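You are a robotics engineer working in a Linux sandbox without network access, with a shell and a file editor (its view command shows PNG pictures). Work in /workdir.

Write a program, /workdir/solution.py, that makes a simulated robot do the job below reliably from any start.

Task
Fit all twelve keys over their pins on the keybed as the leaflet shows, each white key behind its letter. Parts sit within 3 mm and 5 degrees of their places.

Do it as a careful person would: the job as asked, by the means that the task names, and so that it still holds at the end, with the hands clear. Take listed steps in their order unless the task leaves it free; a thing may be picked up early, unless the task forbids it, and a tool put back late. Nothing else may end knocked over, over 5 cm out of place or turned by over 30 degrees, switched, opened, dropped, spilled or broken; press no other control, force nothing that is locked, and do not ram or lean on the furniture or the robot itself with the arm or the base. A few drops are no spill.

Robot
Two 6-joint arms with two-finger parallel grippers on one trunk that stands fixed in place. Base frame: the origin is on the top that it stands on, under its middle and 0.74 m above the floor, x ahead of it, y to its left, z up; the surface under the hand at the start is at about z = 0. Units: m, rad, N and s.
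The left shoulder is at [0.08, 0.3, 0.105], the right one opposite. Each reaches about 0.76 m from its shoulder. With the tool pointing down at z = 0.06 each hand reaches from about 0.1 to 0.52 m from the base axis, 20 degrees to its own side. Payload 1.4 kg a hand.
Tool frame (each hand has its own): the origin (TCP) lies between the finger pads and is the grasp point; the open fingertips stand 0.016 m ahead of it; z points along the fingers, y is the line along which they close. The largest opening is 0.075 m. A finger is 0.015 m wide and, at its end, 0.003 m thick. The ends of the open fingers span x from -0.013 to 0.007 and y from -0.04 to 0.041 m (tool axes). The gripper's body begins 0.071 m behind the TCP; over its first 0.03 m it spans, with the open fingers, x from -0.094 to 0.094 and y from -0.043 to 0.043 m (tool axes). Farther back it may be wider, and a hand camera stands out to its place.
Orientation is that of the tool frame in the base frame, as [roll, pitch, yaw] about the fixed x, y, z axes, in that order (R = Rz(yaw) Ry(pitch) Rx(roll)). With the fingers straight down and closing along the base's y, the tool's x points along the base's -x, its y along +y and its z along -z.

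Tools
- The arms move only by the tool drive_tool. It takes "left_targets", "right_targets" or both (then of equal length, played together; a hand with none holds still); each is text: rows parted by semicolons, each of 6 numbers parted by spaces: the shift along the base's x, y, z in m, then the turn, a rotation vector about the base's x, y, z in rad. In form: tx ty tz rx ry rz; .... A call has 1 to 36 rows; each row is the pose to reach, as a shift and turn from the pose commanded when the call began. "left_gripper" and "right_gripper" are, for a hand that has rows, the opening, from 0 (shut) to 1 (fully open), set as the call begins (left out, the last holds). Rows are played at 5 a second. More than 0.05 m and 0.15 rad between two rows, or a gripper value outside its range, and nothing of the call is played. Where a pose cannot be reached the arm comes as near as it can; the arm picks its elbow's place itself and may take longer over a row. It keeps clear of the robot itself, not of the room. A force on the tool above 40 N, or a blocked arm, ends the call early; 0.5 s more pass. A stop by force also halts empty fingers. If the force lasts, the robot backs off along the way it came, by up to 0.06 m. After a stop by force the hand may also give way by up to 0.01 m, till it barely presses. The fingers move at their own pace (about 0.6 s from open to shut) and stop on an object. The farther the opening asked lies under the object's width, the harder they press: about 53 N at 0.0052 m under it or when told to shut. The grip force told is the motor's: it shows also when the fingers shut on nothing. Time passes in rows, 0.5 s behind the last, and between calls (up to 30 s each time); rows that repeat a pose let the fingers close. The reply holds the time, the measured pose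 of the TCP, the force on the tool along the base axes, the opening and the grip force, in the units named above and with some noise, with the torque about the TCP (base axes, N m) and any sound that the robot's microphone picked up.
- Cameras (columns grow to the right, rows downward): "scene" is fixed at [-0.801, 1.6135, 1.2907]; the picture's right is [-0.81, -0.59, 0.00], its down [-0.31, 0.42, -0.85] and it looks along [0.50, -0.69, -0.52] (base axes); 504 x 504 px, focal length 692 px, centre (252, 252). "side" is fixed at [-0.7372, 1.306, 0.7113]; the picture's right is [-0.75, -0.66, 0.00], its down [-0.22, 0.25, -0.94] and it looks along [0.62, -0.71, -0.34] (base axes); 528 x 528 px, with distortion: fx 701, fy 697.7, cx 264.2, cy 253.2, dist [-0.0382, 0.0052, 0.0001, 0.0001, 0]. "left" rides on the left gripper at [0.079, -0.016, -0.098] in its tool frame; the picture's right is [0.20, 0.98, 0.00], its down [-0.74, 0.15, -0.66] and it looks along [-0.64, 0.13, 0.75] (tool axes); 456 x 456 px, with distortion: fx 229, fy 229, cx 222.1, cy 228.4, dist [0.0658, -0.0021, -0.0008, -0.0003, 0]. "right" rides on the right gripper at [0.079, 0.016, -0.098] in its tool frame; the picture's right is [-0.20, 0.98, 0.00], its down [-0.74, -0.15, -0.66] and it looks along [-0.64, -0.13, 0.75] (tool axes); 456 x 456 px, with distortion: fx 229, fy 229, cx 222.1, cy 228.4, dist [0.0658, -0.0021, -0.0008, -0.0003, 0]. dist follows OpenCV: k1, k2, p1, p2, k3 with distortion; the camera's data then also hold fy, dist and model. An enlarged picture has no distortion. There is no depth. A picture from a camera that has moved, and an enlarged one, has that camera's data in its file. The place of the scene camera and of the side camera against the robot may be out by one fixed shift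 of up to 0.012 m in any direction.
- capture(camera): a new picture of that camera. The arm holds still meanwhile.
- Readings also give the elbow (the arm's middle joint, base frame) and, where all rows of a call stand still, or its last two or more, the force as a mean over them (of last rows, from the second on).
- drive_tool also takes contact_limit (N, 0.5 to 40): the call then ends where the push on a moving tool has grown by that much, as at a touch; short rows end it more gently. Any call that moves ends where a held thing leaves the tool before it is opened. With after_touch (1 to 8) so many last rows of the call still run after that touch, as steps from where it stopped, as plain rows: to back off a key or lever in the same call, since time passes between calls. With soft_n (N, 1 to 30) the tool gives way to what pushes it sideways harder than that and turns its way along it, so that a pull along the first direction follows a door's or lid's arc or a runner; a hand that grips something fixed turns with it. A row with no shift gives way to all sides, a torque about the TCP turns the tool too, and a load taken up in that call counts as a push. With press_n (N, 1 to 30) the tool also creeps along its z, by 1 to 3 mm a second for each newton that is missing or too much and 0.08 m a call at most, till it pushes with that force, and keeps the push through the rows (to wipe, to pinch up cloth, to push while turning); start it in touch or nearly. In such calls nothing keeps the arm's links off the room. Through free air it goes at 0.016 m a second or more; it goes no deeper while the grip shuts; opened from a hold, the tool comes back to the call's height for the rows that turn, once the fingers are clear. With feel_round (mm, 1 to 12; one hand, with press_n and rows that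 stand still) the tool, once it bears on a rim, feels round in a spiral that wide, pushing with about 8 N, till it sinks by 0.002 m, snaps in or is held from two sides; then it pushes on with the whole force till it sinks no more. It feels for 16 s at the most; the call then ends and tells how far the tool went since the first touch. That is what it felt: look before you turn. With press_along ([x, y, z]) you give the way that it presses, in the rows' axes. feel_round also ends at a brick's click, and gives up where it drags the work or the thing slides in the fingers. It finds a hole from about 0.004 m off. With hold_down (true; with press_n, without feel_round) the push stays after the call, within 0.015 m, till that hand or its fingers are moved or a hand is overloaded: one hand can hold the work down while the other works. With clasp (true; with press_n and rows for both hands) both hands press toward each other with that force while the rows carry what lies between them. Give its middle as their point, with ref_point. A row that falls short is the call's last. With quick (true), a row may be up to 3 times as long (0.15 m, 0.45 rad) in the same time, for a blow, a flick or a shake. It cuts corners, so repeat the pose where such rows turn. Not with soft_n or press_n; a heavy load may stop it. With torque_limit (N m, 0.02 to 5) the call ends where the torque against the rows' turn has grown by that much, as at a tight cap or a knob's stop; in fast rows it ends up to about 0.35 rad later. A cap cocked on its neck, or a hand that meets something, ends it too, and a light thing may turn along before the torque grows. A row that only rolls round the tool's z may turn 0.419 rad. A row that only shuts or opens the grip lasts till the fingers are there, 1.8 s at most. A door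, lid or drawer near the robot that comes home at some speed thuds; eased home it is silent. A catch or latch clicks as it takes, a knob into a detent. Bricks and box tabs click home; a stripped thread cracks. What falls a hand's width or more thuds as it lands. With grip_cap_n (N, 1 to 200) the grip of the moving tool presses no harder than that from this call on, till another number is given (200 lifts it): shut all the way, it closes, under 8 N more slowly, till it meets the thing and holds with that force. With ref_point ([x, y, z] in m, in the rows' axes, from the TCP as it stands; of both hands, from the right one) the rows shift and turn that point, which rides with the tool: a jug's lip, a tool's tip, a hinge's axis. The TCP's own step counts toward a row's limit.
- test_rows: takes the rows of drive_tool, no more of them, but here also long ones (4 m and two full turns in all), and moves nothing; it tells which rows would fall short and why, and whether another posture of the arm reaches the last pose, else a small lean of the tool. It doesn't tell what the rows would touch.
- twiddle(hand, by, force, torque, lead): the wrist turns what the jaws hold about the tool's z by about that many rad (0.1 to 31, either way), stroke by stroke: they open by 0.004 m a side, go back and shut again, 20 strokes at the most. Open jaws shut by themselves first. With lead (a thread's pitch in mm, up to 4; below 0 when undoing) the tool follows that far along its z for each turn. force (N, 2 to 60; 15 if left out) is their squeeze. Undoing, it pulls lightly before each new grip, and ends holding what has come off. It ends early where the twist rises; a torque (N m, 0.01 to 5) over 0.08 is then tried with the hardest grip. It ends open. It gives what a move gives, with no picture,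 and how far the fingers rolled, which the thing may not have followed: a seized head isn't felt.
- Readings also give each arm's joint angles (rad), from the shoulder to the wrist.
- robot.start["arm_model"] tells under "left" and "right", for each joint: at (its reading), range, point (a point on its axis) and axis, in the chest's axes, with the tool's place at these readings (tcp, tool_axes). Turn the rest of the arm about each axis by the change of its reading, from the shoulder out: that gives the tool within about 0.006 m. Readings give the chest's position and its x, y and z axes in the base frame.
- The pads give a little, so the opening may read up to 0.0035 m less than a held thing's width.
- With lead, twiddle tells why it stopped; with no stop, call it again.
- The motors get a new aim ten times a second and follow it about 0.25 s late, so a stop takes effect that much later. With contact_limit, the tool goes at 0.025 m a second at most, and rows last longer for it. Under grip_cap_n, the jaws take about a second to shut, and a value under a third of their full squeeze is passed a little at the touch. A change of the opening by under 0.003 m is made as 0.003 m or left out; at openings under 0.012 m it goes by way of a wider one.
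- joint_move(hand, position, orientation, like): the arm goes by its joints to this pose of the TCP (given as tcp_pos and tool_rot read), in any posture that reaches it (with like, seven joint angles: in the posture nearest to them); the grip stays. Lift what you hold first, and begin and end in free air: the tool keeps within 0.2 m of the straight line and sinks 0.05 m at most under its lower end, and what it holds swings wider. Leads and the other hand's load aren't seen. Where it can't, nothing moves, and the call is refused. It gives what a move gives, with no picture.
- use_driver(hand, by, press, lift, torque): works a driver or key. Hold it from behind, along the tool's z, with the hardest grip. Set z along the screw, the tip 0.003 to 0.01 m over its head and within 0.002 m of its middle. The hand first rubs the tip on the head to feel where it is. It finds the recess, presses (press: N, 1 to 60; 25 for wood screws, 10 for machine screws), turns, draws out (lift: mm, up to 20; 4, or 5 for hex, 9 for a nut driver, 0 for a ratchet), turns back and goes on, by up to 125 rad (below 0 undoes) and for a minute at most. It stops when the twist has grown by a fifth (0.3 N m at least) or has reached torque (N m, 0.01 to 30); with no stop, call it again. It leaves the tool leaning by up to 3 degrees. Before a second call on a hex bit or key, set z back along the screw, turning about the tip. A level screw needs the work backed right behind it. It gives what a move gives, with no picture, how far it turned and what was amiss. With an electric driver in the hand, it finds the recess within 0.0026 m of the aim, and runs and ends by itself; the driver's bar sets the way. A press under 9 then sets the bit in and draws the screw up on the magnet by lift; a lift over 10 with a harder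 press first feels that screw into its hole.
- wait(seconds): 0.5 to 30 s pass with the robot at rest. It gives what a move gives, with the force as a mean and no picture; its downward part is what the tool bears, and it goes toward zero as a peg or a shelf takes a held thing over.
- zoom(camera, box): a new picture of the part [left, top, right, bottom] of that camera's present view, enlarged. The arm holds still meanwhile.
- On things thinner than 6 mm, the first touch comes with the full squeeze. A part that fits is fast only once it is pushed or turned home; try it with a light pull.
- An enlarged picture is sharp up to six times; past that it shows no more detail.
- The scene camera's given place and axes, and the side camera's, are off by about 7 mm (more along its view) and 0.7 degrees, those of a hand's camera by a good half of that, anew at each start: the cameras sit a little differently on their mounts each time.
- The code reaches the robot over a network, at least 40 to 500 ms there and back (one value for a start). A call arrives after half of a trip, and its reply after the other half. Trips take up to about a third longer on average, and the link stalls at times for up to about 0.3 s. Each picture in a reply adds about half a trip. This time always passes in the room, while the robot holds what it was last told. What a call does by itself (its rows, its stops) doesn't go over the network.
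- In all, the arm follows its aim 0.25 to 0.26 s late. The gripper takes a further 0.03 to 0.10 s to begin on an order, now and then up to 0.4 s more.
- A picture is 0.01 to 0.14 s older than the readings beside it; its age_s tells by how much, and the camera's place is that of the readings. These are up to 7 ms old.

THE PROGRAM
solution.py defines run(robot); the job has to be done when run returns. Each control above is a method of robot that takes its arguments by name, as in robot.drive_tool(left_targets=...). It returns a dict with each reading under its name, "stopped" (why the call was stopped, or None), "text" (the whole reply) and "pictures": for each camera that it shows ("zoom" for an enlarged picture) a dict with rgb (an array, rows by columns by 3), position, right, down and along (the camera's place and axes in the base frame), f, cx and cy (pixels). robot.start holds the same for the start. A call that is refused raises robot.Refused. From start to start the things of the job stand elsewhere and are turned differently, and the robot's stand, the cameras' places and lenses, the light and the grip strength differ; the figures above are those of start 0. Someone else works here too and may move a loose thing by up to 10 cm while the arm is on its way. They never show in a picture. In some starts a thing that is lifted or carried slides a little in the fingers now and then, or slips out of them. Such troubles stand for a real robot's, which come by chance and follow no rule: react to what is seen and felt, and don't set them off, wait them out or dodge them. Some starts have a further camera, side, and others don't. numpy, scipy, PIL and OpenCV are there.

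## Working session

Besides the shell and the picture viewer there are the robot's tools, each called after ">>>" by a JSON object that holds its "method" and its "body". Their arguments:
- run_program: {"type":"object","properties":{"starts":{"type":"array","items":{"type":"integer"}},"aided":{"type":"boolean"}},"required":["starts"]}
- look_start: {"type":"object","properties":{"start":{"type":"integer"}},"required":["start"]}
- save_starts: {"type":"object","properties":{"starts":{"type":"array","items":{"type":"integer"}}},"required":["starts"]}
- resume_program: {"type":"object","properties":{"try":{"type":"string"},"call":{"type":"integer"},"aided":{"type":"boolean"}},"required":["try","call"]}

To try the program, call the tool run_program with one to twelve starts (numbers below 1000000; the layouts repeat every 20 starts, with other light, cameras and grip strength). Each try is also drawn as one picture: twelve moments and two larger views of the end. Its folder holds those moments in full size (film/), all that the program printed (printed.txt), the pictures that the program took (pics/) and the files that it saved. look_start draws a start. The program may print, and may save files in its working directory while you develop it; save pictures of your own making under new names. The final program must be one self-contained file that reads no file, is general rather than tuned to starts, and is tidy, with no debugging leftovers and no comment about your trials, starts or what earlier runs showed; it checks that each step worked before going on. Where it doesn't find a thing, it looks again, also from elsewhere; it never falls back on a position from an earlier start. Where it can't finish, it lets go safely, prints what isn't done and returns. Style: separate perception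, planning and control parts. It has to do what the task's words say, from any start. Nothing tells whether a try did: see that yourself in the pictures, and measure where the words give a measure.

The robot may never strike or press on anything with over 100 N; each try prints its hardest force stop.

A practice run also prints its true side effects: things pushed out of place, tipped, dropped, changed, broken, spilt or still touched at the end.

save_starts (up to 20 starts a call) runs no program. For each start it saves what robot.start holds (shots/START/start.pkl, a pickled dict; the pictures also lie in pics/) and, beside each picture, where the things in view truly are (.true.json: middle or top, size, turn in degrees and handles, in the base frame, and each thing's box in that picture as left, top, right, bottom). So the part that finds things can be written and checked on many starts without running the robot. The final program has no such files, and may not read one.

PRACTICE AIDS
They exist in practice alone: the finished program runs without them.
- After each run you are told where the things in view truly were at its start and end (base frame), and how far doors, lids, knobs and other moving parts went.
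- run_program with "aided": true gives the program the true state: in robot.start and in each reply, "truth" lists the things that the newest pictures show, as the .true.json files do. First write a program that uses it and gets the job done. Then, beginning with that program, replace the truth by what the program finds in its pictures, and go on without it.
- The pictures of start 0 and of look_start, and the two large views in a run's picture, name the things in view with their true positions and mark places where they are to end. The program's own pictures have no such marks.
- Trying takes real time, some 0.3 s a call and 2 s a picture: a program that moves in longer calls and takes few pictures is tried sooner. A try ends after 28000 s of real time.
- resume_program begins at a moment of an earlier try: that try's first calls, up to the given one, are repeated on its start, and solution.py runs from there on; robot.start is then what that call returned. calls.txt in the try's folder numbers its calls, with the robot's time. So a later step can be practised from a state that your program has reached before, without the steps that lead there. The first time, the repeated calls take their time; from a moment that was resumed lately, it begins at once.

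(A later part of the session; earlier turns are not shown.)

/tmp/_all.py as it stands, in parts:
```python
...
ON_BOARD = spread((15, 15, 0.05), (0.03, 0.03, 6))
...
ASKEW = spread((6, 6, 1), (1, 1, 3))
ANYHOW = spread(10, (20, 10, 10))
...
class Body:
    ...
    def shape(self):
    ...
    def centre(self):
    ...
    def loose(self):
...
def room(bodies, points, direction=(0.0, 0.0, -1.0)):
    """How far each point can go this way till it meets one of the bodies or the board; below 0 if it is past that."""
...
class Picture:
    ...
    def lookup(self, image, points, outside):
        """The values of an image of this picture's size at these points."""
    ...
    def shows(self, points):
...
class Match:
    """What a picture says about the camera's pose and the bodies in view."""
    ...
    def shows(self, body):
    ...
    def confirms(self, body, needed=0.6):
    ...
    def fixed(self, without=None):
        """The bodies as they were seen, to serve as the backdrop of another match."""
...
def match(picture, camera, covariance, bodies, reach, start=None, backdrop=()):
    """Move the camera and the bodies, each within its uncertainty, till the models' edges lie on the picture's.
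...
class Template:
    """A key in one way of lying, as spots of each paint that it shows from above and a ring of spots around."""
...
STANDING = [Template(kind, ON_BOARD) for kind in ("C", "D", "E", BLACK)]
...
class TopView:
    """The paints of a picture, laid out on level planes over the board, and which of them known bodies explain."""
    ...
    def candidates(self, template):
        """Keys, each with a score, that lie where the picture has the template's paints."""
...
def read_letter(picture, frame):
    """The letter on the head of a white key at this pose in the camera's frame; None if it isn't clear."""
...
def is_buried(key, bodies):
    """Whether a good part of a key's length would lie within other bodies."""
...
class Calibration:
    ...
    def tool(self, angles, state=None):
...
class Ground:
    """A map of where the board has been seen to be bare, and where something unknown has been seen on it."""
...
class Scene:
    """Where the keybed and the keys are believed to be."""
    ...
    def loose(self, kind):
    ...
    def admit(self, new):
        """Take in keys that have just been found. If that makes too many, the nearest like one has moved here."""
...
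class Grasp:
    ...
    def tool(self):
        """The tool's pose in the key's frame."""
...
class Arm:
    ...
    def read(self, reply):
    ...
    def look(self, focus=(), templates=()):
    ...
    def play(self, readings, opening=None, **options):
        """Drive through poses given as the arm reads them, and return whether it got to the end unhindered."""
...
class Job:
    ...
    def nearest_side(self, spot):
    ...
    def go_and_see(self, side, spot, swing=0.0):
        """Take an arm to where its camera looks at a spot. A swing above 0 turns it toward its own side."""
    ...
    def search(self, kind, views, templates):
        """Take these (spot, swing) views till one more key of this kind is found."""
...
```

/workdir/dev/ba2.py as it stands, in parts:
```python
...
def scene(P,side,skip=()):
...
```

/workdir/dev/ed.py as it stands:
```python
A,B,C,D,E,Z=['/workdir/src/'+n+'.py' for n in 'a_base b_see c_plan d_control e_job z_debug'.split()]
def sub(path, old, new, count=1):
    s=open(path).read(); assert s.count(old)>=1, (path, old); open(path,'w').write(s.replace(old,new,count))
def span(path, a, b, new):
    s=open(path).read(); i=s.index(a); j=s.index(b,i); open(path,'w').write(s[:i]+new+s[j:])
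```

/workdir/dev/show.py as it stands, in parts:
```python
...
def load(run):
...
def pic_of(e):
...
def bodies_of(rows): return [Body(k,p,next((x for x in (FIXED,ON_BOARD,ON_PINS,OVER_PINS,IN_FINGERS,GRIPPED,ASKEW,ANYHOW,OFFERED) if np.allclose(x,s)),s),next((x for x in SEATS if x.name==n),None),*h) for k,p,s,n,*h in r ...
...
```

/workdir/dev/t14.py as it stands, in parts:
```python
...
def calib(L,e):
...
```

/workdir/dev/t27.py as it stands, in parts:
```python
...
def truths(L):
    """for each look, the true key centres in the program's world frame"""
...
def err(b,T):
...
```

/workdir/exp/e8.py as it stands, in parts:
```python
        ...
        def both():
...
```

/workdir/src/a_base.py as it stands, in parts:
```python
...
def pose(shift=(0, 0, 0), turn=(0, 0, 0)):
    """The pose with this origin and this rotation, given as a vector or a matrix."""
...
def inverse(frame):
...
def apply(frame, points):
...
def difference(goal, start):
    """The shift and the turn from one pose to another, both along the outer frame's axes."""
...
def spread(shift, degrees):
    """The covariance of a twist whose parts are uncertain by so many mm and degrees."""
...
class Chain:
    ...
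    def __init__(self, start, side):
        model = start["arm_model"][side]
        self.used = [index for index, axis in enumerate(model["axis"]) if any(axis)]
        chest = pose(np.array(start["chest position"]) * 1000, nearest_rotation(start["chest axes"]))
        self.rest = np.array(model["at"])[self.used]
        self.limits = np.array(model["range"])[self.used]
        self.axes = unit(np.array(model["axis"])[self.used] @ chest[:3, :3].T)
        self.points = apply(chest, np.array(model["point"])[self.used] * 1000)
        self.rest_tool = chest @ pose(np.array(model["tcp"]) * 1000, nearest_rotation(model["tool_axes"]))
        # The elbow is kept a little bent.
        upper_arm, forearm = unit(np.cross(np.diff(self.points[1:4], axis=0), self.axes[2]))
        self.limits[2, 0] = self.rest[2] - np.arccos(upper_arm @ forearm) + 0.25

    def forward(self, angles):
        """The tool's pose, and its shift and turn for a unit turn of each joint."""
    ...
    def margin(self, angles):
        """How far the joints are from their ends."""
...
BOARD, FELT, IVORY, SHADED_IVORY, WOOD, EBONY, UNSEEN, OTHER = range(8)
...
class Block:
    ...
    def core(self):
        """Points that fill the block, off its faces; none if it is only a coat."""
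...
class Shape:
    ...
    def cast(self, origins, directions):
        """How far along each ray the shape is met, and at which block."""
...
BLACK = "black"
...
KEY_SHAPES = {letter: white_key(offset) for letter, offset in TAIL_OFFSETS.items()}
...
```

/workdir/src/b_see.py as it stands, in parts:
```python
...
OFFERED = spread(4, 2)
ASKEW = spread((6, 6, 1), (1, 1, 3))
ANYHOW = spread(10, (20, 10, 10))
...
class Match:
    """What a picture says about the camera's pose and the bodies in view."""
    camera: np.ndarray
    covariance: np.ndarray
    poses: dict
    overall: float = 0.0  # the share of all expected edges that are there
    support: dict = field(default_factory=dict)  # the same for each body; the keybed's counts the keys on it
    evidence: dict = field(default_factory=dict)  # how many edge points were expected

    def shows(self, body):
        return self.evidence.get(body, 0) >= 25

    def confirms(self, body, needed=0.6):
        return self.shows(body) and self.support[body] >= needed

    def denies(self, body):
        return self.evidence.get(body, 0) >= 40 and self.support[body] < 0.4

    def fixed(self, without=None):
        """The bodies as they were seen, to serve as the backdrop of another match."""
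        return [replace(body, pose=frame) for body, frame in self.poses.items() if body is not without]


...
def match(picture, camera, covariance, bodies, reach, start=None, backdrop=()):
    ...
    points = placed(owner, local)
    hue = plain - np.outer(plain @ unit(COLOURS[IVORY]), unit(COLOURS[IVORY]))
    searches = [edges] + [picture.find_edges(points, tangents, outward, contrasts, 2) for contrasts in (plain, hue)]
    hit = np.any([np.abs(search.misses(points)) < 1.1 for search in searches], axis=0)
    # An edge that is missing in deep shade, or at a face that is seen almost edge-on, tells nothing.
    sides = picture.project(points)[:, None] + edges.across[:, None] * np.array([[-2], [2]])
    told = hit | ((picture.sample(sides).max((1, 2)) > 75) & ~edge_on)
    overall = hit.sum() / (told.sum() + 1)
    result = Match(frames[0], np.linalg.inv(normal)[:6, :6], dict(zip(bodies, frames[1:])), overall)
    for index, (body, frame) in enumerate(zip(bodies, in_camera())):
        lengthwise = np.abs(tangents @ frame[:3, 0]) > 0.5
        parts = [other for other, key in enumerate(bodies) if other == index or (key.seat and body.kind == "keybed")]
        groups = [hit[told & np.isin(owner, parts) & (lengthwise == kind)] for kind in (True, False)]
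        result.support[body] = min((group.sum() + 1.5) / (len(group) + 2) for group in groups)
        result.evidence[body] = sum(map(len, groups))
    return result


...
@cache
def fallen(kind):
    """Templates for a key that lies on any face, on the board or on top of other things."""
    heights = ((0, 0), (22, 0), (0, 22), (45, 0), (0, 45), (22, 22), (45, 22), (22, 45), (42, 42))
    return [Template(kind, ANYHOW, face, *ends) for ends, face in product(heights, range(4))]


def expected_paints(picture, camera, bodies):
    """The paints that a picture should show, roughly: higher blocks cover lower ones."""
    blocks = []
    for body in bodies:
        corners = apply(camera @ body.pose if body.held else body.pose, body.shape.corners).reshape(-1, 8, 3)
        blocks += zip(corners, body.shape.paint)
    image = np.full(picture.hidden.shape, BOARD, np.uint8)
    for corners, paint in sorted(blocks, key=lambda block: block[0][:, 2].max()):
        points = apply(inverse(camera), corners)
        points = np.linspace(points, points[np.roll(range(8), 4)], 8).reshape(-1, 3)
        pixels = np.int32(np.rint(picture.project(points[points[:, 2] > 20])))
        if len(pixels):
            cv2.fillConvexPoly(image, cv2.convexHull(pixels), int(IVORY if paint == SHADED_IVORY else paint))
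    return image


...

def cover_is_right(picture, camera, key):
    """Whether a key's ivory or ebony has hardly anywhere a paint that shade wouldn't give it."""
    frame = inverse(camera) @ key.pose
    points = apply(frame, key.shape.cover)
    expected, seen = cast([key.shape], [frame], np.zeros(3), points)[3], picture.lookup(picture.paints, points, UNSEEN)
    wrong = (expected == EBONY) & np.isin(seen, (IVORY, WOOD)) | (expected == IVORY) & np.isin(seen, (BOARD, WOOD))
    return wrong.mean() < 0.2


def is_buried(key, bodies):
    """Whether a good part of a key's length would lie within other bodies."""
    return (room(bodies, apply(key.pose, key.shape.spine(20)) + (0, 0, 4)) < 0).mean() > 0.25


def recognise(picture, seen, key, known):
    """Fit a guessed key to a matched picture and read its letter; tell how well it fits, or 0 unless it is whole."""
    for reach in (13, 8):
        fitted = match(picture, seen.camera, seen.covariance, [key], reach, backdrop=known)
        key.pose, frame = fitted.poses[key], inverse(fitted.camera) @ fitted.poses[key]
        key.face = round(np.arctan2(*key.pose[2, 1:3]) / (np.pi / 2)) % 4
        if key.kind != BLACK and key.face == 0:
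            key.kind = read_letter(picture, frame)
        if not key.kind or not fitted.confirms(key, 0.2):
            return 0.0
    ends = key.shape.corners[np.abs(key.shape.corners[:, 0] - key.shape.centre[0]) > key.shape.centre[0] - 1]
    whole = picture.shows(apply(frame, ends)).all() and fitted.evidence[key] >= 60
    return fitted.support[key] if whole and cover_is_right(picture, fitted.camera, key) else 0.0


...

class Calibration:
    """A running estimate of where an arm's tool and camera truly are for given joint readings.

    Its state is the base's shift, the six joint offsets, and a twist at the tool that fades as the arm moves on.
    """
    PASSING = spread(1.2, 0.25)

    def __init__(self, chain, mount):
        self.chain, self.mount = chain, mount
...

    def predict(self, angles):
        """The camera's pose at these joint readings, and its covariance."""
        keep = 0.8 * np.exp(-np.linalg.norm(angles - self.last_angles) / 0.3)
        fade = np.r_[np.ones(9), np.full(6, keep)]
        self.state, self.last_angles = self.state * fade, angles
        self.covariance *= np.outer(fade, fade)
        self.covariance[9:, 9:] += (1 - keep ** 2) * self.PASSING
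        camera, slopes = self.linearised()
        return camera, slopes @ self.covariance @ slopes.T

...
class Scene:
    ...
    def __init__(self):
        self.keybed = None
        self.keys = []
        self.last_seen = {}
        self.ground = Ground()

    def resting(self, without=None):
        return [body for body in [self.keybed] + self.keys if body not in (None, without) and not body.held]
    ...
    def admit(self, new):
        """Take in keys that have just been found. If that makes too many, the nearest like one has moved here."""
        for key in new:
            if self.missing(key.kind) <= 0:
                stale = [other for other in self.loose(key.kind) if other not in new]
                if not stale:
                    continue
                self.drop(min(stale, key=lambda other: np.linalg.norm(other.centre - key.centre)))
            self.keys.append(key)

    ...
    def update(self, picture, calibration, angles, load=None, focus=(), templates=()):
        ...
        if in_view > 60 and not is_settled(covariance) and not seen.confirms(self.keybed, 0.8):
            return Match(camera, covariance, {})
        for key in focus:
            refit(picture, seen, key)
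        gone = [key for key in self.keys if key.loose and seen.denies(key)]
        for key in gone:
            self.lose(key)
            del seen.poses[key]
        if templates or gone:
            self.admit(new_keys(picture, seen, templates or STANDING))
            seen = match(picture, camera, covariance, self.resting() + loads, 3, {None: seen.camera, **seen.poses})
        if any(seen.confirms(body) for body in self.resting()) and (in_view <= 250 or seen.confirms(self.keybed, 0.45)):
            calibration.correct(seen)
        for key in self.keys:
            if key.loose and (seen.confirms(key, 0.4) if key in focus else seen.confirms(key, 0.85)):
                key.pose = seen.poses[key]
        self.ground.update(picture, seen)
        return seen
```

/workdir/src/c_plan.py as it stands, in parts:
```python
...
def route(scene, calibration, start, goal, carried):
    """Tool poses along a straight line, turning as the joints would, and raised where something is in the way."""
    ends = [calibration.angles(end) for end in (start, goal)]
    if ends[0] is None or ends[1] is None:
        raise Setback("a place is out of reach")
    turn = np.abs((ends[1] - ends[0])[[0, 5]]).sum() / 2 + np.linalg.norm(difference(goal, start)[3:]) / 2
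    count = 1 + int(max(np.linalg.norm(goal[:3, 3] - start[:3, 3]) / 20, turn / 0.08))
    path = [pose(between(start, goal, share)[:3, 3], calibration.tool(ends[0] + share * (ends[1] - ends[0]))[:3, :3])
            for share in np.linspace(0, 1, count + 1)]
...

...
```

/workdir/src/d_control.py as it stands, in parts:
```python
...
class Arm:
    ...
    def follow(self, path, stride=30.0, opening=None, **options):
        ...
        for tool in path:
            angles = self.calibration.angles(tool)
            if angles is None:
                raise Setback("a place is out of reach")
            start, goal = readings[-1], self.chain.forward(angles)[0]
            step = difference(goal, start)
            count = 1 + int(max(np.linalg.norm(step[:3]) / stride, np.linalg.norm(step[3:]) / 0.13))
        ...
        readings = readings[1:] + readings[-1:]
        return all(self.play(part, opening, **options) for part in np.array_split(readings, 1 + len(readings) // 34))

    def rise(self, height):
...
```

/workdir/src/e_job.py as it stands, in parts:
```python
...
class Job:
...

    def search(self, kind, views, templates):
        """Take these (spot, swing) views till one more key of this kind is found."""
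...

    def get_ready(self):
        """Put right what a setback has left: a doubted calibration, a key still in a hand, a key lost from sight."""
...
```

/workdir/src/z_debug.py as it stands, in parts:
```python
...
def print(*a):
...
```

```bash
cd /workdir; cat > /tmp/p.py <<'EOF'
exec(open('/workdir/dev/ed.py').read())
sub(A,"np.arccos(upper_arm @ forearm) + 0.25","np.arccos(upper_arm @ forearm) + 0.2")
sub(B,"ASKEW = spread((6, 6, 1), (1, 1, 3))","ASKEW = spread((6, 6, 0.5), (0.3, 0.3, 3))")
sub(B,'''    evidence: dict = field(default_factory=dict)  # how many edge points were expected
''','''    evidence: dict = field(default_factory=dict)  # how many edge points were expected
    slack: dict = field(default_factory=dict)  # how uncertain each body's pose still is
''')
sub(B,'''    result = Match(frames[0], np.linalg.inv(normal)[:6, :6], dict(zip(bodies, frames[1:])), overall)
''','''    left = np.linalg.inv(normal).reshape(len(frames), 6, len(frames), 6)
    result = Match(frames[0], left[0, :, 0], dict(zip(bodies, frames[1:])), overall)
''')
sub(B,'''        result.evidence[body] = sum(map(len, groups))
''','''        result.evidence[body], result.slack[body] = sum(map(len, groups)), left[index + 1, :, index + 1]
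''')
span(B,'''@cache
def fallen(kind):''',"def expected_paints",'''@cache
def tipped(kind):
    """Templates for a key that lies on the board with another face up."""
    return [Template(kind, ON_BOARD, face) for face in (1, 2, 3)]


@cache
def perched(kind):
    """Templates for a key that leans or lies on other things."""
    heights = ((0, 0), (22, 0), (0, 22), (45, 0), (0, 45), (22, 22), (45, 22), (22, 45), (42, 42))
    return [Template(kind, ANYHOW, face, *ends) for ends, face in product(heights, range(4))]


''')
span(B,"def cover_is_right","def is_buried",'''def paints_agree(picture, camera, key, known):
    """Whether a key is in plain sight and has its own paints there, which the known bodies don't account for."""
    frames = [body.pose if body.held else inverse(camera) @ body.pose for body in [key] + known]
    points = apply(frames[0], key.shape.core)
    _, which, _, own = cast([body.shape for body in [key] + known], frames, np.zeros(3), points)
    behind = cast([body.shape for body in known], frames[1:], np.zeros(3), points)[3]
    own[own == SHADED_IVORY] = IVORY
    seen = picture.lookup(picture.paints, points, UNSEEN)
    visible = (which == 0) & (seen != UNSEEN)
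    # Shade makes any paint look black, and ebony may mirror the board.
    wrong = (seen != own) & (np.isin(seen, (FELT, IVORY, WOOD)) | (seen == BOARD) & (own != EBONY))
    wood = visible & (own == WOOD)
    fresh = wood & (seen == WOOD) & (behind != WOOD)
    return visible.mean() > 0.7 and wrong[visible].mean() < 0.16 and fresh.sum() > 0.3 * wood.sum()


''')
span(B,"def recognise(","class Calibration",'''def upper_face(frame):
    return round(np.arctan2(*frame[2, 1:3]) / (np.pi / 2)) % 4


def recognise(picture, seen, key, known):
    """Fit a guessed key to a matched picture and read its letter; tell how well it fits, or 0 unless it is whole."""
    for reach in (13, 8):
        fitted = match(picture, seen.camera, seen.covariance, [key], reach, backdrop=known)
        key.pose, frame = fitted.poses[key], inverse(fitted.camera) @ fitted.poses[key]
        key.face = upper_face(key.pose)
        if key.kind != BLACK and key.face == 0:
            key.kind = read_letter(picture, frame)
        if not key.kind or not fitted.confirms(key, 0.2):
            return 0.0
    ends = key.shape.corners[np.abs(key.shape.corners[:, 0] - key.shape.centre[0]) > key.shape.centre[0] - 1]
    whole = picture.shows(apply(frame, ends)).all() and fitted.evidence[key] >= 60
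    return fitted.support[key] if whole and paints_agree(picture, fitted.camera, key, known) else 0.0


def triangulate(views, key):
    """Fit a key to two matched pictures in turn, each adding to what the other told; tell how well it fits both."""
    key.face, fits = 0, []
    for (picture, seen), reach in zip(views * 2, (3, 19, 5, 5)):
        fitted = match(picture, seen.camera, seen.covariance, [key], reach, backdrop=seen.fixed())
        if fitted.evidence.get(key, 0) < 60:
            return 0.0
        key.pose, key.slack = fitted.poses[key], fitted.slack[key]
        fits.append(fitted.support[key] * paints_agree(picture, fitted.camera, key, seen.fixed()))
    key.face, key.slack = upper_face(key.pose), ASKEW
    return min(fits[2:])


def new_keys(views, templates):
    """The keys that the first of some matched pictures shows besides the known ones.

    One picture doesn't tell how high a key lies. So a key that isn't flat on the board must also fit the second.
    """
    picture, seen = views[0]
    known = seen.fixed()
    view, resting = TopView(picture, seen.camera, known), [body for body in known if not body.held]
    guesses = [(score + 0.2 * (key.slack is ON_BOARD), key) for template in templates
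               if template.key.slack is ON_BOARD or len(views) > 1 for score, key in view.candidates(template)]
    guesses = [key for _, key in sorted(guesses, key=lambda guess: -guess[0]) if not is_buried(key, resting)][:50]
    fits, new = {key: recognise(picture, seen, key, known) for key in guesses}, []
    for key in guesses:
        if key.slack is ANYHOW:
            fits[key] = triangulate(views, key) if fits[key] > 0.7 else 0.0
    for key in sorted(guesses, key=lambda key: -fits[key] - 0.03 * (key.slack is ON_BOARD) - 0.1 * (key.kind != BLACK)):
        if fits[key] >= 0.85 and not is_buried(key, resting + new):
            new.append(key)
    return new


''')
sub(B,'''    def predict(self, angles):''','''    def nearest_angles(self, tool):
        """The same, or else the readings within the joints' ranges that bring the tool nearest to the pose."""
        angles, ranges = self.angles(tool), (self.chain.limits + (0.02, -0.02)).T
        if self.chain.margin(angles) > 0.02:
            return angles
        start = np.clip(self.last_angles if angles is None else angles, *ranges)
        return least_squares(lambda trial: difference(tool, self.tool(trial)) * np.repeat((1, 200), 3), start,
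                             bounds=ranges).x

    def predict(self, angles):''')
sub(B,'''        self.last_seen = {}
        self.ground = Ground()
''','''        self.last_seen = {}
        self.ground = Ground()
        self.views = []
''')
sub(B,'''        if templates or gone:
            self.admit(new_keys(picture, seen, templates or STANDING))
''','''        self.views = [(picture, seen)] + self.views[:1] if templates else []
        if templates or gone:
            self.admit(new_keys(self.views or [(picture, seen)], templates or STANDING))
''')
sub(B,'''                stale = [other for other in self.loose(key.kind) if other not in new]
''','''                stale = [other for other in self.loose(key.kind) if other not in new and key.slack is ON_BOARD]
''')
span(C,"    ends = [calibration.angles(end)","    turn = np.abs",'''    ends = [calibration.nearest_angles(end) for end in (start, goal)]
''')
span(D,"            angles = self.calibration.angles(tool)\n","            step = difference(goal, start)",'''            start, goal = readings[-1], self.chain.forward(self.calibration.nearest_angles(tool))[0]
''')
sub(D,'''        return all(self.play(part, opening, **options) for part in np.array_split(readings, 1 + len(readings) // 34))
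''','''        parts = [readings[first:first + 36] for first in range(0, len(readings) - 1, 35)]
        return all(self.play(part, opening, **options) for part in parts)
''')
EOF
python /tmp/p.py; grep -n "fallen" src/*.py; cat dev/t20.py
```

```text
src/e_job.py:79:            self.search(kind, views, STANDING + fallen(kind))
src/e_job.py:86:            self.search(seat.kind, views, STANDING + fallen(seat.kind))
# replay all exploring looks of the first survey with the present code, from an empty list of keys
exec(open('dev/t14.py').read().split("if __name__=='__main__':\n  ims")[0])
for r in sys.argv[1:]:
    L=load(r); first=[e['n'] for e in L['log'] if e['kind']=='snap'][0]; sc=Scene(); t=time.time(); low=[]
    for e in L['log']:
        if e['kind']=='pic' and e['n']<=first and e['bodies']:
            sc.keybed=bodies_of(e['bodies'])[0]; c=calib(L,e)
            m=sc.update(pic_of(e),c,e["angles"],None,(),STANDING); low+=['%d:%s%d/%.2f'%(e['n'],b.kind[:2],m.evidence[b],m.support[b]) for b in m.support if m.evidence[b]>40 and m.support[b]<.8]
    print(r,'%.0fs'%(time.time()-t),len(sc.keys),''.join(sorted(k.kind[0] for k in sc.keys)),low)
```

```bash
cd /workdir; cat > /tmp/p.py <<'EOF'
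exec(open('/workdir/dev/ed.py').read())
span(E,"    def search(self, kind, views, templates):","    def get_ready",'''    def search(self, kind, views):
        """Take these (spot, swing) views till one more key of this kind is found, however it lies."""
        missing = self.scene.missing(kind)
        for spot, swing in views:
            if not missing or self.scene.missing(kind) < missing:
                break
            lying = [template for other in KEY_SHAPES if self.scene.missing(other) for template in tipped(other)]
            self.go_and_see(self.nearest_side(spot), spot, swing).look(templates=STANDING + lying + perched(kind))

''')
sub(E,"self.search(kind, views, STANDING + fallen(kind))","self.search(kind, views)")
sub(E,"self.search(seat.kind, views, STANDING + fallen(seat.kind))","self.search(seat.kind, views)")
EOF
python /tmp/p.py
cat > dev/t30.py <<'EOF'
# replay the searches of aided runs: each look with fallen templates, paired with the look before or after it
exec(open('dev/t27.py').read().split("if __name__=='__main__':\n  for r")[0])
exec(open('dev/t14.py').read().split("import os")[1].split("if __name__")[0])
def view(L,e,drop):
    B=[b for b in bodies_of(e['prior']) if not any(b.kind==d.kind and np.linalg.norm(b.centre-d.centre)<15 for d in drop)]
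    c=calib(L,e); cam,cov=c.predict(e['angles']); p=pic_of(e)
    return p,match(p,cam,cov,B,3,{None:e['cam']})
for r in sys.argv[1:]:
    r,*only=r.split(':'); L=load(r); TT=truths(L); E=[e for e in L['log'] if e['kind']=='pic']
    for i,e in enumerate(E[:-1]):
        if e['ntemp']<=4 or e['n'] not in TT or not e['bodies'] or (only and str(e['n']) not in only[0].split(',')): continue
        P0=bodies_of(e['prior']); new=[b for b in bodies_of(e['bodies'])[1:] if b.loose and b.slack is not ON_BOARD and not any(p.kind==b.kind and np.linalg.norm(p.centre-b.centre)<12 for p in P0)]
        if not new: continue
        o=E[i-1] if E[i-1]['ntemp']>4 and E[i-1]['bodies'] else E[i+1]
        if not o['bodies'] or any(b[4] for b in o['prior']): continue
        sc=Scene(); sc.keys=P0[1:]; kinds=[k for k in KEY_SHAPES if sc.missing(k)]; t=time.time()
        out=new_keys([view(L,e,new),view(L,o,new)],STANDING+sum([tipped(k) for k in kinds],[])+perched(new[0].kind))
        f=lambda b:'%s^%d%s z%.0f t%d d%.1f'%(b.kind[:2],b.face,'' if b.slack is ON_BOARD else '~',b.centre[2],err(b,TT[e['n']])[1],err(b,TT[e['n']])[0])
        print('%s:%d+%d base %.0f %.0fs'%(r[9:],e['n'],o['n'],np.linalg.norm(e['cam'][:3,3]-o['cam'][:3,3]),time.time()-t),'old',[f(b) for b in new],'NEW',[f(b) for b in out],flush=True)
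EOF
export OMP_NUM_THREADS=1 OPENBLAS_NUM_THREADS=1
(python dev/t30.py 018_start25 018_start10{0,1,2} > /tmp/o1.txt 2>&1 &) ; timeout 570 python dev/t30.py 018_start10{3,4,5} 018_start120 > /tmp/o2.txt 2>&1; cat /tmp/o1.txt /tmp/o2.txt
```

```text
25:172+170 base 98 12s old ['E^2~ z9 t180 d1.2'] NEW []
25:209+207 base 85 8s old ['E^2~ z10 t180 d1.1'] NEW ['E^2~ z10 t180 d1.1']
25:240+238 base 91 7s old ['E^2~ z26 t180 d64.1'] NEW []
25:265+263 base 56 9s old ['F^2~ z30 t0 d9.3'] NEW []
25:269+267 base 51 6s old ['E^1~ z30 t0 d24.7'] NEW []
25:310+312 base 272 7s old ['F^3~ z12 t90 d0.9'] NEW ['F^3 z11 t90 d0.4', 'E^1 z11 t90 d0.5']
25:399+397 base 54 8s old ['F^0~ z32 t0 d0.5'] NEW ['F^0~ z32 t0 d0.3']
25:422+420 base 53 8s old ['F^0~ z32 t0 d0.5'] NEW ['F^0~ z32 t0 d0.4']
25:481+483 base 165 12s old ['A^0~ z22 t9 d1.2'] NEW ['A^0~ z22 t9 d1.0', 'E^2 z10 t180 d1.0']
25:496+498 base 91 13s old ['A^1~ z28 t87 d0.6'] NEW []
25:556+554 base 55 9s old ['A^2~ z51 t32 d18.3'] NEW []
25:605+602 base 180 8s old ['A^0~ z37 t5 d0.5'] NEW []
25:641+644 base 421 10s old ['bl^1~ z15 t130 d1.0'] NEW []
25:660+657 base 153 11s old ['bl^0~ z52 t0 d0.7'] NEW []
25:714+717 base 232 11s old ['bl^3~ z7 t90 d1.3', 'bl^2~ z46 t90 d45.4'] NEW ['bl^3 z6 t90 d0.7']
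25:762+760 base 57 16s old ['bl^2~ z38 t130 d119.4'] NEW ['E^2 z10 t180 d1.5']
25:825+823 base 114 10s old ['bl^2~ z28 t0 d22.6', 'bl^0~ z35 t0 d21.3'] NEW ['bl^0 z16 t0 d0.5']
25:834+836 base 77 10s old ['bl^2~ z42 t0 d73.3'] NEW []
25:838+836 base 100 12s old ['E^2~ z9 t180 d1.3'] NEW []
25:855+853 base 78 13s old ['E^3~ z45 t180 d36.3'] NEW []
25:872+870 base 44 14s old ['E^2~ z9 t180 d0.8'] NEW ['E^2 z10 t180 d0.4']
25:971+969 base 162 14s old ['E^2~ z10 t180 d0.4'] NEW ['E^2 z10 t180 d0.3']
25:992+994 base 105 13s old ['bl^1~ z2 t90 d4.8'] NEW ['bl^1 z6 t90 d0.7']
25:1004+1002 base 76 11s old ['E^2~ z11 t180 d1.0'] NEW []
25:1017+1019 base 68 9s old ['bl^1~ z9 t90 d3.8'] NEW ['bl^1 z6 t90 d1.0', 'bl^1~ z9 t90 d3.9']
100:54+56 base 133 14s old ['C^3~ z11 t90 d1.4'] NEW ['C^3 z11 t90 d1.5']
100:67+69 base 53 14s old ['C^1~ z32 t89 d9.3'] NEW ['C^3~ z24 t89 d1.7', 'C^3~ z24 t89 d1.7']
100:84+86 base 53 11s old ['C^3~ z24 t89 d1.2'] NEW ['C^3~ z23 t89 d1.0', 'C^3~ z23 t89 d1.0', 'C^3~ z23 t89 d1.0']
101:122+120 base 54 18s old ['D^1~ z36 t76 d1.5'] NEW ['D^1~ z36 t76 d1.4']
101:317+314 base 225 11s old ['B^0~ z31 t0 d1.8'] NEW ['B^0~ z32 t0 d0.7']
101:375+373 base 90 10s old ['bl^0~ z38 t0 d2.1'] NEW []
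101:416+413 base 201 12s old ['bl^3~ z21 t90 d1.7', 'bl^3~ z31 t90 d9.9'] NEW []
101:451+454 base 75 11s old ['bl^3~ z7 t90 d1.4', 'bl^0~ z42 t0 d49.3'] NEW ['bl^1 z6 t90 d1.1']
101:604+601 base 522 11s old ['bl^0~ z21 t0 d8.0'] NEW []
102:207+204 base 224 17s old ['F^0~ z32 t0 d0.5'] NEW ['F^0~ z32 t0 d0.2']
102:232+229 base 227 19s old ['G^0~ z32 t0 d0.8'] NEW ['G^0~ z32 t0 d0.8']
102:272+274 base 137 15s old ['A^0~ z30 t14 d0.2'] NEW ['A^0~ z30 t14 d0.1']
102:296+294 base 96 16s old ['A^0~ z53 t0 d1.3'] NEW []
102:504+506 base 165 9s old ['bl^3~ z46 t0 d45.9'] NEW []
102:636+633 base 273 11s old ['bl^0~ z37 t0 d8.4'] NEW []
102:663+661 base 109 13s old ['bl^1~ z48 t90 d2.7'] NEW ['bl^1~ z48 t90 d1.4']
102:729+732 base 130 11s old ['bl^0~ z48 t31 d1.1'] NEW []
103:60+58 base 86 11s old ['C^0~ z46 t0 d0.4'] NEW []
103:139+137 base 54 8s old ['D^0~ z32 t0 d0.7'] NEW ['D^0~ z31 t0 d0.7']
103:206+208 base 101 8s old ['F^0~ z44 t2 d0.5'] NEW ['F^0~ z44 t2 d0.5']
103:224+221 base 177 10s old ['F^2~ z10 t90 d3.9'] NEW ['F^1 z8 t90 d0.2']
103:229+232 base 286 7s old ['F^2~ z41 t0 d60.7'] NEW []
103:257+254 base 47 8s old ['F^1~ z12 t90 d7.0'] NEW ['F^1 z8 t90 d0.5']
103:283+285 base 114 8s old ['F^1~ z9 t90 d2.0'] NEW ['F^1 z8 t90 d1.3']
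103:359+361 base 149 8s old ['A^0~ z29 t14 d1.2'] NEW ['A^0~ z29 t14 d1.3']
104:126+124 base 96 13s old ['E^1~ z14 t90 d4.5'] NEW []
104:145+143 base 80 10s old ['E^1~ z10 t90 d1.8'] NEW []
104:230+227 base 214 11s old ['F^3~ z31 t58 d15.8'] NEW ['F^3~ z44 t58 d1.0']
104:240+238 base 52 9s old ['F^3~ z43 t58 d0.6'] NEW ['F^3~ z43 t58 d0.6']
104:271+269 base 59 7s old ['F^0~ z30 t14 d1.0'] NEW ['F^0~ z30 t14 d1.3']
104:312+310 base 58 10s old ['G^0~ z38 t23 d0.9'] NEW ['G^0~ z38 t23 d1.2']
104:330+328 base 86 12s old ['E^1~ z9 t90 d3.4'] NEW ['E^2 z10 t90 d1.9']
104:342+344 base 135 13s old ['G^0~ z37 t24 d0.7'] NEW ['G^0~ z37 t24 d0.8']
104:429+432 base 511 9s old ['B^3~ z34 t0 d31.0'] NEW []
104:523+521 base 112 11s old ['B^3~ z32 t0 d48.2'] NEW []
104:557+559 base 69 11s old ['bl^2~ z18 t0 d80.8'] NEW ['bl^2~ z17 t0 d81.4']
104:572+575 base 145 12s old ['bl^2~ z3 t0 d84.6'] NEW ['bl^0 z16 t0 d1.2', 'bl^2~ z6 t0 d84.3']
104:588+590 base 115 13s old ['bl^2~ z38 t0 d79.6'] NEW ['bl^2 z16 t0 d81.2']
104:633+631 base 87 13s old ['B^3~ z29 t0 d48.9'] NEW []
104:675+673 base 83 11s old ['B^1~ z33 t0 d23.5'] NEW []
104:746+744 base 88 11s old ['E^1~ z9 t90 d3.1'] NEW ['E^1~ z11 t90 d2.0']
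104:763+761 base 115 12s old ['E^2~ z18 t180 d7.8'] NEW ['E^2 z10 t180 d0.9']
104:786+783 base 193 16s old ['E^3~ z43 t110 d13.1'] NEW []
104:809+807 base 94 14s old ['E^1~ z43 t100 d2.0'] NEW []
104:950+948 base 58 8s old ['E^0~ z48 t34 d1.4'] NEW []
104:995+993 base 58 9s old ['E^0~ z49 t33 d1.4'] NEW ['E^0~ z49 t33 d0.3']
104:1045+1043 base 87 16s old ['B^1~ z35 t89 d1.0'] NEW []
104:1060+1062 base 157 19s old ['B^3~ z28 t0 d38.2'] NEW []
105:243+240 base 232 13s old ['B^3~ z10 t90 d5.9'] NEW []
105:269+266 base 164 10s old ['B^3~ z9 t90 d0.9'] NEW []
105:352+350 base 85 14s old ['bl^1~ z46 t90 d2.9'] NEW []
105:388+385 base 205 17s old ['bl^3~ z32 t94 d1.3'] NEW ['bl^3~ z32 t94 d0.8']
105:428+425 base 209 16s old ['bl^3~ z32 t95 d2.0'] NEW ['bl^3~ z31 t95 d1.2']
105:449+446 base 243 15s old ['bl^3~ z31 t94 d1.2'] NEW ['bl^3~ z31 t94 d1.3']
105:473+470 base 206 17s old ['bl^3~ z33 t94 d1.8'] NEW ['bl^3~ z32 t94 d0.7']
105:507+510 base 405 7s old ['bl^0~ z15 t0 d1.6'] NEW []
105:551+549 base 53 10s old ['bl^3~ z7 t90 d2.0', 'bl^3~ z13 t90 d7.7'] NEW ['bl^3 z6 t90 d1.6']
105:562+560 base 53 11s old ['bl^2~ z34 t90 d33.5'] NEW []
105:703+700 base 208 15s old ['bl^3~ z48 t52 d4.4'] NEW []
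120:193+191 base 95 9s old ['F^0~ z46 t28 d0.5'] NEW []
120:229+227 base 131 6s old ['F^0~ z47 t28 d0.7'] NEW []
120:403+401 base 86 11s old ['bl^1~ z45 t90 d3.7'] NEW ['bl^1~ z47 t90 d1.1']
120:522+525 base 302 3s old ['bl^0~ z31 t0 d16.7'] NEW []
120:583+581 base 55 7s old ['bl^0~ z33 t0 d57.5'] NEW []
```

```bash
cd /workdir; cat > /tmp/p.py <<'EOF'
exec(open('/workdir/dev/ed.py').read())
span(B,"def is_buried","def upper_face",'''def is_buried(key, bodies):
    """Whether a good part of a key would lie within or under other bodies."""
    return (room(bodies, apply(key.pose, key.shape.core[::7]) + (0, 0, 2)) < 0).mean() > 0.3


''')
EOF
python /tmp/p.py
cat > dev/t31.py <<'EOF'
# as t30, telling the fate of the guesses near the old fit
src30=open('dev/t30.py').read()
exec(src30.split("for r in sys.argv")[0])
_rec,_tri,_pa=recognise,triangulate,paints_agree
def near(k): return any(np.linalg.norm(k.centre-b.centre)<25 for b in new)
def paints_agree(p,c,k,kn):
    r=_pa(p,c,k,kn); globals()['PA']=r; return r
def recognise(p,s,k,kn):
    globals()['PA']=None; f0=k.face; n=near(k); k0=k.kind; r=_rec(p,s,k,kn)
    if n and (k.slack is ON_BOARD or r>0.6):
        m=match(p,s.camera,s.covariance,[replace(k,kind=k.kind or k0)],2,backdrop=kn)
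        print('     rec',k0,k.kind,f0,k.face,k.slack is ON_BOARD,'%.2f'%r,PA,list(m.support.values()),list(m.evidence.values()),'z%.0f'%k.centre[2] if k.kind else '')
    return r
def triangulate(v,k):
    r=_tri(v,k)
    if near(k):
        ms=[match(p,s.camera,s.covariance,[k],2,backdrop=s.fixed()) for p,s in v]
        print('     tri',k.kind,k.face,'%.2f'%r,[(m.evidence.get(k),round(m.support.get(k,0),2),_pa(p,m.camera,k,s.fixed())) for m,(p,s) in zip(ms,v)],'z%.0f'%k.centre[2])
    return r
exec("for r in sys.argv"+src30.split("for r in sys.argv")[1])
EOF
export OMP_NUM_THREADS=1 OPENBLAS_NUM_THREADS=1
(python dev/t31.py 018_start25:172,838,1004,496 018_start104:126,330,557,588 > /tmp/o1.txt 2>&1 &) ; timeout 570 python dev/t31.py 018_start105:243,269,507,352 018_start102:729,296 018_start120:193,229 018_start103:60 > /tmp/o2.txt 2>&1; sleep 5; cat /tmp/o1.txt /tmp/o2.txt | sed 's/np.float64//g; s/np.True_/T/g; s/np.False_/F/g; s/\(0\.[0-9][0-9]\)[0-9]*/\1/g' | uniq
```

```text
     rec E E 2 2 True 0.62 True [(0.61)] [117] z10
     rec E E 2 2 True 0.65 True [(0.66)] [84] z10
     rec E E 3 3 True 0.50 True [(0.5)] [142] z8
     rec E E 1 1 True 0.60 True [(0.61)] [154] z11
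     rec E E 3 3 True 0.66 True [(0.65)] [165] z8
     rec E E 1 1 True 0.00 False [(0.56)] [122] z11
     rec E E 2 2 True 0.00 False [(0.42)] [88] z10
     rec E E 1 1 True 0.00 False [(0.50)] [166] z11
     rec E E 2 2 False 0.99 True [(0.98)] [109] z10
     rec E E 3 3 True 0.00 False [(0.5)] [130] z7
     rec E E 2 2 False 0.99 True [(0.98)] [109] z10
     rec E E 2 2 False 0.66 True [(0.66)] [133] z7
     rec E E 3 3 False 0.74 True [(0.73)] [162] z26
     rec E E 2 2 False 0.66 True [(0.66)] [133] z7
     tri E 2 0.00 [(161, (0.82), T), (69, (0.74), F)] z3
     tri E 0 0.00 [(161, (0.71), T), (32, (0.28), F)] z26
     tri E 0 0.00 [(156, (0.65), T), (47, (0.5), F)] z5
     tri E 2 0.00 [(153, (0.91), T), (68, (0.85), F)] z5
25:172+170 base 98 13s old ['E^2~ z9 t180 d1.2'] NEW []
     rec E E 2 2 True 0.00 None [(0.16)] [131] z10
     rec E E 3 3 True 0.53 True [(0.42)] [196] z9
     rec A A 1 1 True 0.45 True [(0.46)] [174] z10
     rec E E 1 1 True 0.72 True [(0.72)] [216] z11
     rec E E 1 1 True 0.44 True [(0.44)] [182] z11
     rec E E 3 3 True 0.53 True [(0.55)] [174] z8
     rec A A 1 1 True 0.72 True [(0.71)] [209] z10
     rec A A 3 3 True 0.53 True [(0.52)] [174] z9
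     rec A A 3 3 True 0.55 True [(0.48)] [209] z9
     rec E E 1 1 True 0.40 True [(0.35)] [162] z11
     rec A A 2 2 True 0.39 True [(0.37)] [128] z10
     rec A A 2 2 True 0.42 True [(0.41)] [137] z10
25:496+498 base 91 10s old ['A^1~ z28 t87 d0.6'] NEW []
     rec E E 1 1 True 0.45 True [(0.44)] [203] z11
     rec E E 1 1 True 0.43 True [(0.44)] [228] z11
     rec E E 2 2 True 0.38 True [(0.39)] [180] z10
     rec E E 3 3 True 0.44 True [(0.46)] [206] z8
     rec B B 1 1 True 0.45 True [(0.44)] [203] z11
     rec B B 1 1 True 0.43 True [(0.44)] [228] z11
     rec B B 2 2 True 0.38 True [(0.39)] [180] z10
     rec B B 3 3 True 0.44 True [(0.46)] [206] z8
     rec E E 2 2 True 0.48 True [(0.47)] [162] z10
     rec E E 3 3 True 0.36 True [(0.36)] [193] z8
     rec B B 2 2 True 0.48 True [(0.47)] [162] z10
     rec B B 3 3 True 0.36 True [(0.36)] [193] z8
     rec black black 2 2 True 0.61 True [(0.60)] [96] z16
     rec black black 0 0 True 0.00 None [(0.58)] [56] z16
     rec black black 2 2 True 0.59 True [(0.52)] [97] z16
     rec black black 2 2 True 0.47 True [(0.43)] [93] z16
25:838+836 base 100 12s old ['E^2~ z9 t180 d1.3'] NEW []
     rec E E 3 3 True 0.84 True [(0.84)] [196] z8
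     rec B B 3 3 True 0.84 True [(0.84)] [196] z8
     rec E E 2 2 True 0.45 True [(0.44)] [122] z10
     rec B B 2 2 True 0.45 True [(0.44)] [122] z10
     rec black black 2 2 True 0.52 True [(0.52)] [75] z16
     rec black black 2 2 True 0.36 True [(0.36)] [60] z16
     rec black black 2 2 True 0.00 None [(0.92)] [50] z16
     rec E E 1 1 True 0.56 True [(0.56)] [176] z11
     rec B B 1 1 True 0.56 True [(0.56)] [176] z11
     rec E E 1 1 True 0.59 True [(0.58)] [163] z11
     rec B B 1 1 True 0.59 True [(0.58)] [163] z11
     rec E E 3 3 True 0.49 True [(0.44)] [212] z8
     rec B B 3 3 True 0.49 True [(0.44)] [212] z8
     rec E E 1 1 True 0.32 True [(0.31)] [137] z11
     rec B B 1 1 True 0.32 True [(0.31)] [137] z11
     rec E E 3 3 True 0.00 None [(0.35)] [134] z9
     rec B B 3 3 True 0.00 None [(0.35)] [134] z9
     rec E E 2 2 True 0.00 None [(0.18)] [90] z10
     rec B B 2 2 True 0.00 None [(0.18)] [90] z10
     rec black black 2 2 True 0.29 True [(0.28)] [68] z16
     rec E E 2 2 True 0.00 None [(0.11)] [145] z10
     rec B B 2 2 True 0.00 None [(0.11)] [145] z10
     rec E E 2 2 True 0.30 True [(0.28)] [109] z10
     rec B B 2 2 True 0.30 True [(0.28)] [109] z10
     rec E E 1 1 True 0.34 True [(0.30)] [168] z11
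     rec B B 1 1 True 0.34 True [(0.30)] [168] z11
25:1004+1002 base 76 10s old ['E^2~ z11 t180 d1.0'] NEW []
     rec E E 3 3 True 0.80 True [(0.79)] [198] z8
     rec E E 1 1 True 0.82 True [(0.81)] [224] z11
     rec E E 2 2 True 0.27 True [(0.27)] [156] z10
     rec E E 3 3 True 0.46 True [(0.44)] [205] z8
     rec E E 3 3 True 0.00 False [(0.35)] [179] z8
     rec E E 1 1 True 0.44 True [(0.44)] [169] z11
     rec E E 2 2 True 0.49 True [(0.48)] [124] z10
     rec E E 1 1 True 0.00 False [(0.37)] [202] z11
     rec E E 3 3 False 0.77 True [(0.76)] [200] z-0
     rec E E 1 1 False 0.84 True [(0.80)] [221] z5
     rec E E 1 1 False 0.66 True [(0.56)] [224] z6
     rec E E 2 2 False 0.61 True [(0.63)] [121] z43
     rec E E 2 2 False 0.66 True [(0.68)] [124] z42
     rec E E 1 1 False 0.62 True [(0.72)] [215] z21
     rec E E 1 1 False 0.64 True [(0.68)] [215] z13
     rec E E 3 3 False 0.91 True [(0.88)] [241] z-26
     rec E E 1 1 False 0.93 True [(0.92)] [223] z14
     rec E E 2 2 False 0.62 True [(0.62)] [144] z34
     rec E E 3 3 False 0.62 True [(0.72)] [203] z7
     rec E E 1 1 False 0.91 True [(0.90)] [239] z19
     rec E E 3 3 False 0.92 True [(0.91)] [233] z-23
     tri E 3 0.00 [(203, (0.77), T), (123, (0.52), F)] z-0
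     tri E 1 0.00 [(221, (0.94), T), (146, (0.94), F)] z8
     tri E 1 0.52 [(226, (0.91), T), (168, (0.52), T)] z9
     tri E 1 0.52 [(227, (0.91), T), (168, (0.52), T)] z9
     tri E 1 0.35 [(244, (0.93), T), (161, (0.39), T)] z17
104:126+124 base 96 17s old ['E^1~ z14 t90 d4.5'] NEW []
     rec E E 3 3 True 0.67 True [(0.66)] [170] z8
     rec E E 1 1 True 0.00 False [(0.43)] [212] z11
     rec E E 2 2 True 0.62 True [(0.62)] [121] z10
     rec E E 3 3 True 0.00 False [(0.22)] [178] z8
     rec E E 2 2 True 0.87 True [(0.86)] [152] z10
     rec E E 1 1 True 0.61 True [(0.61)] [212] z11
     rec E E 3 3 True 0.50 True [(0.53)] [161] z7
     rec E E 1 1 True 0.27 True [(0.46)] [135] z11
     rec E E 2 2 True 0.33 True [(0.32)] [110] z10
     rec E E 1 1 True 0.33 True [(0.31)] [118] z11
     rec E E 1 1 True 0.00 False [(0.32)] [148] z11
     rec E E 1 1 False 0.95 True [(0.95)] [211] z9
     rec E E 2 2 False 0.84 True [(0.83)] [166] z2
     rec E E 2 2 False 0.68 True [(0.66)] [144] z17
     rec E E 1 1 False 0.89 True [(0.89)] [194] z-19
     tri E 2 0.53 [(163, (0.78), T), (154, (0.58), T)] z7
     tri E 1 0.88 [(212, (0.97), T), (216, (0.9), T)] z11
     tri E 2 0.52 [(163, (0.78), T), (156, (0.63), T)] z7
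104:330+328 base 86 10s old ['E^1~ z9 t90 d3.4'] NEW ['E^2 z10 t90 d1.9']
     rec black black 1 1 True 0.49 True [(0.48)] [99] z6
     rec black black 2 2 True 0.52 True [(0.51)] [86] z16
     rec black black 1 1 True 0.00 None [(0.46)] [84] z6
     rec black black 2 2 True 0.00 None [(0.81)] [61] z16
     rec black black 2 2 True 0.45 True [(0.45)] [86] z16
     rec black black 0 0 True 0.00 None [(0.56)] [84] z16
     rec black black 2 2 True 0.00 None [(0.81)] [61] z16
     rec black black 2 2 False 0.88 True [(0.88)] [86] z18
     rec black black 2 2 False 0.89 True [(0.88)] [86] z18
     rec black black 2 2 False 0.89 True [(0.89)] [89] z18
     rec black black 2 2 False 0.88 True [(0.88)] [86] z18
     tri black 2 0.88 [(86, (0.88), T), (70, (0.93), T)] z17
     tri black 2 0.88 [(86, (0.85), T), (58, (0.91), T)] z17
     tri black 2 0.88 [(86, (0.88), T), (70, (0.93), T)] z17
104:557+559 base 69 13s old ['bl^2~ z18 t0 d80.8'] NEW ['bl^2~ z17 t0 d81.4']
     rec B B 1 1 True 0.65 True [(0.68)] [208] z11
     rec B B 3 3 True 0.43 True [(0.44)] [215] z8
     rec B B 1 1 True 0.63 True [(0.63)] [170] z11
     rec B B 3 3 True 0.00 None [(0.57)] [165] z8
     rec B B 3 3 True 0.00 None [(0.31)] [203] z8
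     rec B B 1 1 True 0.47 True [(0.46)] [156] z11
     rec black black 0 0 True 0.00 False [(0.30)] [82] z16
     rec B B 2 2 True 0.66 True [(0.66)] [163] z10
     rec B B 3 3 True 0.00 None [(0.52)] [173] z9
     rec B B 2 2 True 0.45 True [(0.44)] [152] z10
     rec B B 2 2 False 0.68 True [(0.68)] [171] z9
     rec B B 1 1 False 0.76 True [(0.77)] [209] z15
     rec B B 3 3 False 0.62 True [(0.74)] [225] z23
     rec B B 1 1 False 0.76 True [(0.77)] [209] z15
     rec B B 2 2 False 0.73 True [(0.75)] [150] z16
     rec B B 3 3 False 0.90 True [(0.74)] [204] z14
     rec B B 1 1 False 0.76 True [(0.75)] [209] z15
     rec B B 3 3 False 0.87 True [(0.88)] [193] z8
     rec B B 2 2 False 0.74 True [(0.73)] [151] z16
     rec B B 3 3 False 0.88 True [(0.86)] [184] z30
     tri B 3 0.00 [(233, (0.76), T), (171, (0.11), F)] z21
     tri B 1 0.00 [(208, (0.8), T), (180, (0.36), F)] z17
     tri B 2 0.28 [(150, (0.76), T), (122, (0.29), T)] z19
     tri B 3 0.46 [(193, (0.8), T), (131, (0.51), T)] z11
     tri B 1 0.00 [(208, (0.8), T), (180, (0.36), F)] z17
     tri B 3 0.46 [(203, (0.73), T), (129, (0.51), T)] z11
     tri B 2 0.29 [(150, (0.76), T), (122, (0.29), T)] z19
     tri B 3 0.00 [(174, (0.78), T), (140, (0.05), F)] z26
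105:243+240 base 232 12s old ['B^3~ z10 t90 d5.9'] NEW []
     rec B B 3 3 True 0.75 True [(0.73)] [224] z8
     rec B B 2 2 True 0.00 False [(0.34)] [172] z10
     rec B B 2 2 True 0.32 True [(0.31)] [159] z10
     rec B B 3 3 True 0.00 None [(0.32)] [138] z8
     rec B B 3 3 True 0.65 True [(0.65)] [167] z8
     rec B B 1 1 True 0.00 False [(0.23)] [241] z11
     rec B B 1 1 True 0.00 False [(0.46)] [190] z11
     rec B B 1 1 True 0.00 None [(0.18)] [194] z11
     rec B B 2 2 True 0.00 None [(0.14)] [110] z10
     rec B B 3 3 True 0.00 None [(0.39)] [184] z8
     rec B B 1 1 True 0.00 None [(0.21)] [135] z11
     rec B B 3 3 False 0.91 True [(0.91)] [190] z9
     rec D None 0 0 True 0.00 None [(0.11)] [187] 
     tri B 3 0.00 [(190, (0.93), T), (127, (0.95), F)] z9
105:269+266 base 164 10s old ['B^3~ z9 t90 d0.9'] NEW []
     rec black black 1 1 False 0.99 True [(0.98)] [87] z46
     rec black black 1 1 False 0.98 True [(0.98)] [78] z43
     rec black black 2 2 False 0.64 True [(0.69)] [55] z36
     rec black black 3 3 False 0.81 True [(0.81)] [79] z47
     rec black black 3 3 False 0.79 True [(0.81)] [78] z46
     rec black black 3 3 False 0.71 True [(0.7)] [77] z41
     rec black black 2 2 False 0.63 True [(0.61)] [60] z58
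     rec black black 1 1 False 0.70 True [(0.70)] [74] z43
     tri black 0 0.00 [(87, (0.99), T), (28, (0.47), F)] z46
     tri black 0 0.00 [(87, (0.99), T), (28, (0.41), F)] z46
     tri black 0 0.00 [(78, (0.98), T), (23, (0.15), F)] z44
     tri black 0 0.00 [(78, (0.81), T), (53, (0.82), F)] z47
     tri black 0 0.00 [(78, (0.81), T), (44, (0.82), F)] z46
     tri black 0 0.00 [(76, (0.7), T), (32, (0.08), F)] z41
     tri black 0 0.00 [(73, (0.69), T), (17, (0.15), F)] z43
105:352+350 base 85 14s old ['bl^1~ z46 t90 d2.9'] NEW []
     rec black black 0 0 True 0.00 False [(0.24)] [114] z16
     rec black black 2 2 True 0.00 False [(0.27)] [89] z16
     rec black black 2 2 True 0.00 None [(0.15)] [93] z16
     rec black black 1 1 True 0.30 True [(0.29)] [97] z6
     rec black black 3 3 True 0.42 True [(0.42)] [93] z6
     rec black black 0 0 True 0.26 True [(0.28)] [98] z16
     rec black black 0 0 False 0.99 True [(0.98)] [124] z15
     rec black black 3 3 False 0.66 True [(0.63)] [65] z17
     rec black black 3 0 False 0.69 True [(0.60)] [111] z16
     tri black 0 0.00 [(124, (0.99), T), (None, 0, F)] z15
105:507+510 base 405 8s old ['bl^0~ z15 t0 d1.6'] NEW []
     rec A A 0 0 False 0.99 True [(0.98)] [154] z53
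     tri A 0 0.00 [(154, (0.99), T), (20, (0.79), F)] z53
102:296+294 base 96 10s old ['A^0~ z53 t0 d1.3'] NEW []
     rec black black 2 2 False 0.70 True [(0.70)] [63] z46
     rec black black 1 0 False 0.99 True [(0.98)] [86] z48
     rec black black 3 3 False 0.79 True [(0.80)] [52] z37
     tri black 0 0.00 [(66, (0.72), T), (31, (0.28), F)] z46
     tri black 0 0.00 [(87, (0.99), T), (52, (0.98), T)] z48
     tri black 0 0.00 [(44, (0.62), T), (25, (0.37), F)] z35
102:729+732 base 130 7s old ['bl^0~ z48 t31 d1.1'] NEW []
     rec F F 0 0 False 0.99 True [(0.99)] [170] z46
     tri F 0 0.00 [(170, (0.99), T), (48, (0.94), F)] z46
120:193+191 base 95 10s old ['F^0~ z46 t28 d0.5'] NEW []
     rec F F 0 0 False 0.99 True [(0.99)] [134] z47
     tri F 0 0.00 [(134, (0.99), T), (95, (0.98), F)] z46
120:229+227 base 131 5s old ['F^0~ z47 t28 d0.7'] NEW []
     rec C C 0 0 False 0.99 True [(0.98)] [190] z46
     tri C 0 0.00 [(190, (0.99), T), (56, (0.96), F)] z46
103:60+58 base 86 14s old ['C^0~ z46 t0 d0.4'] NEW []
```

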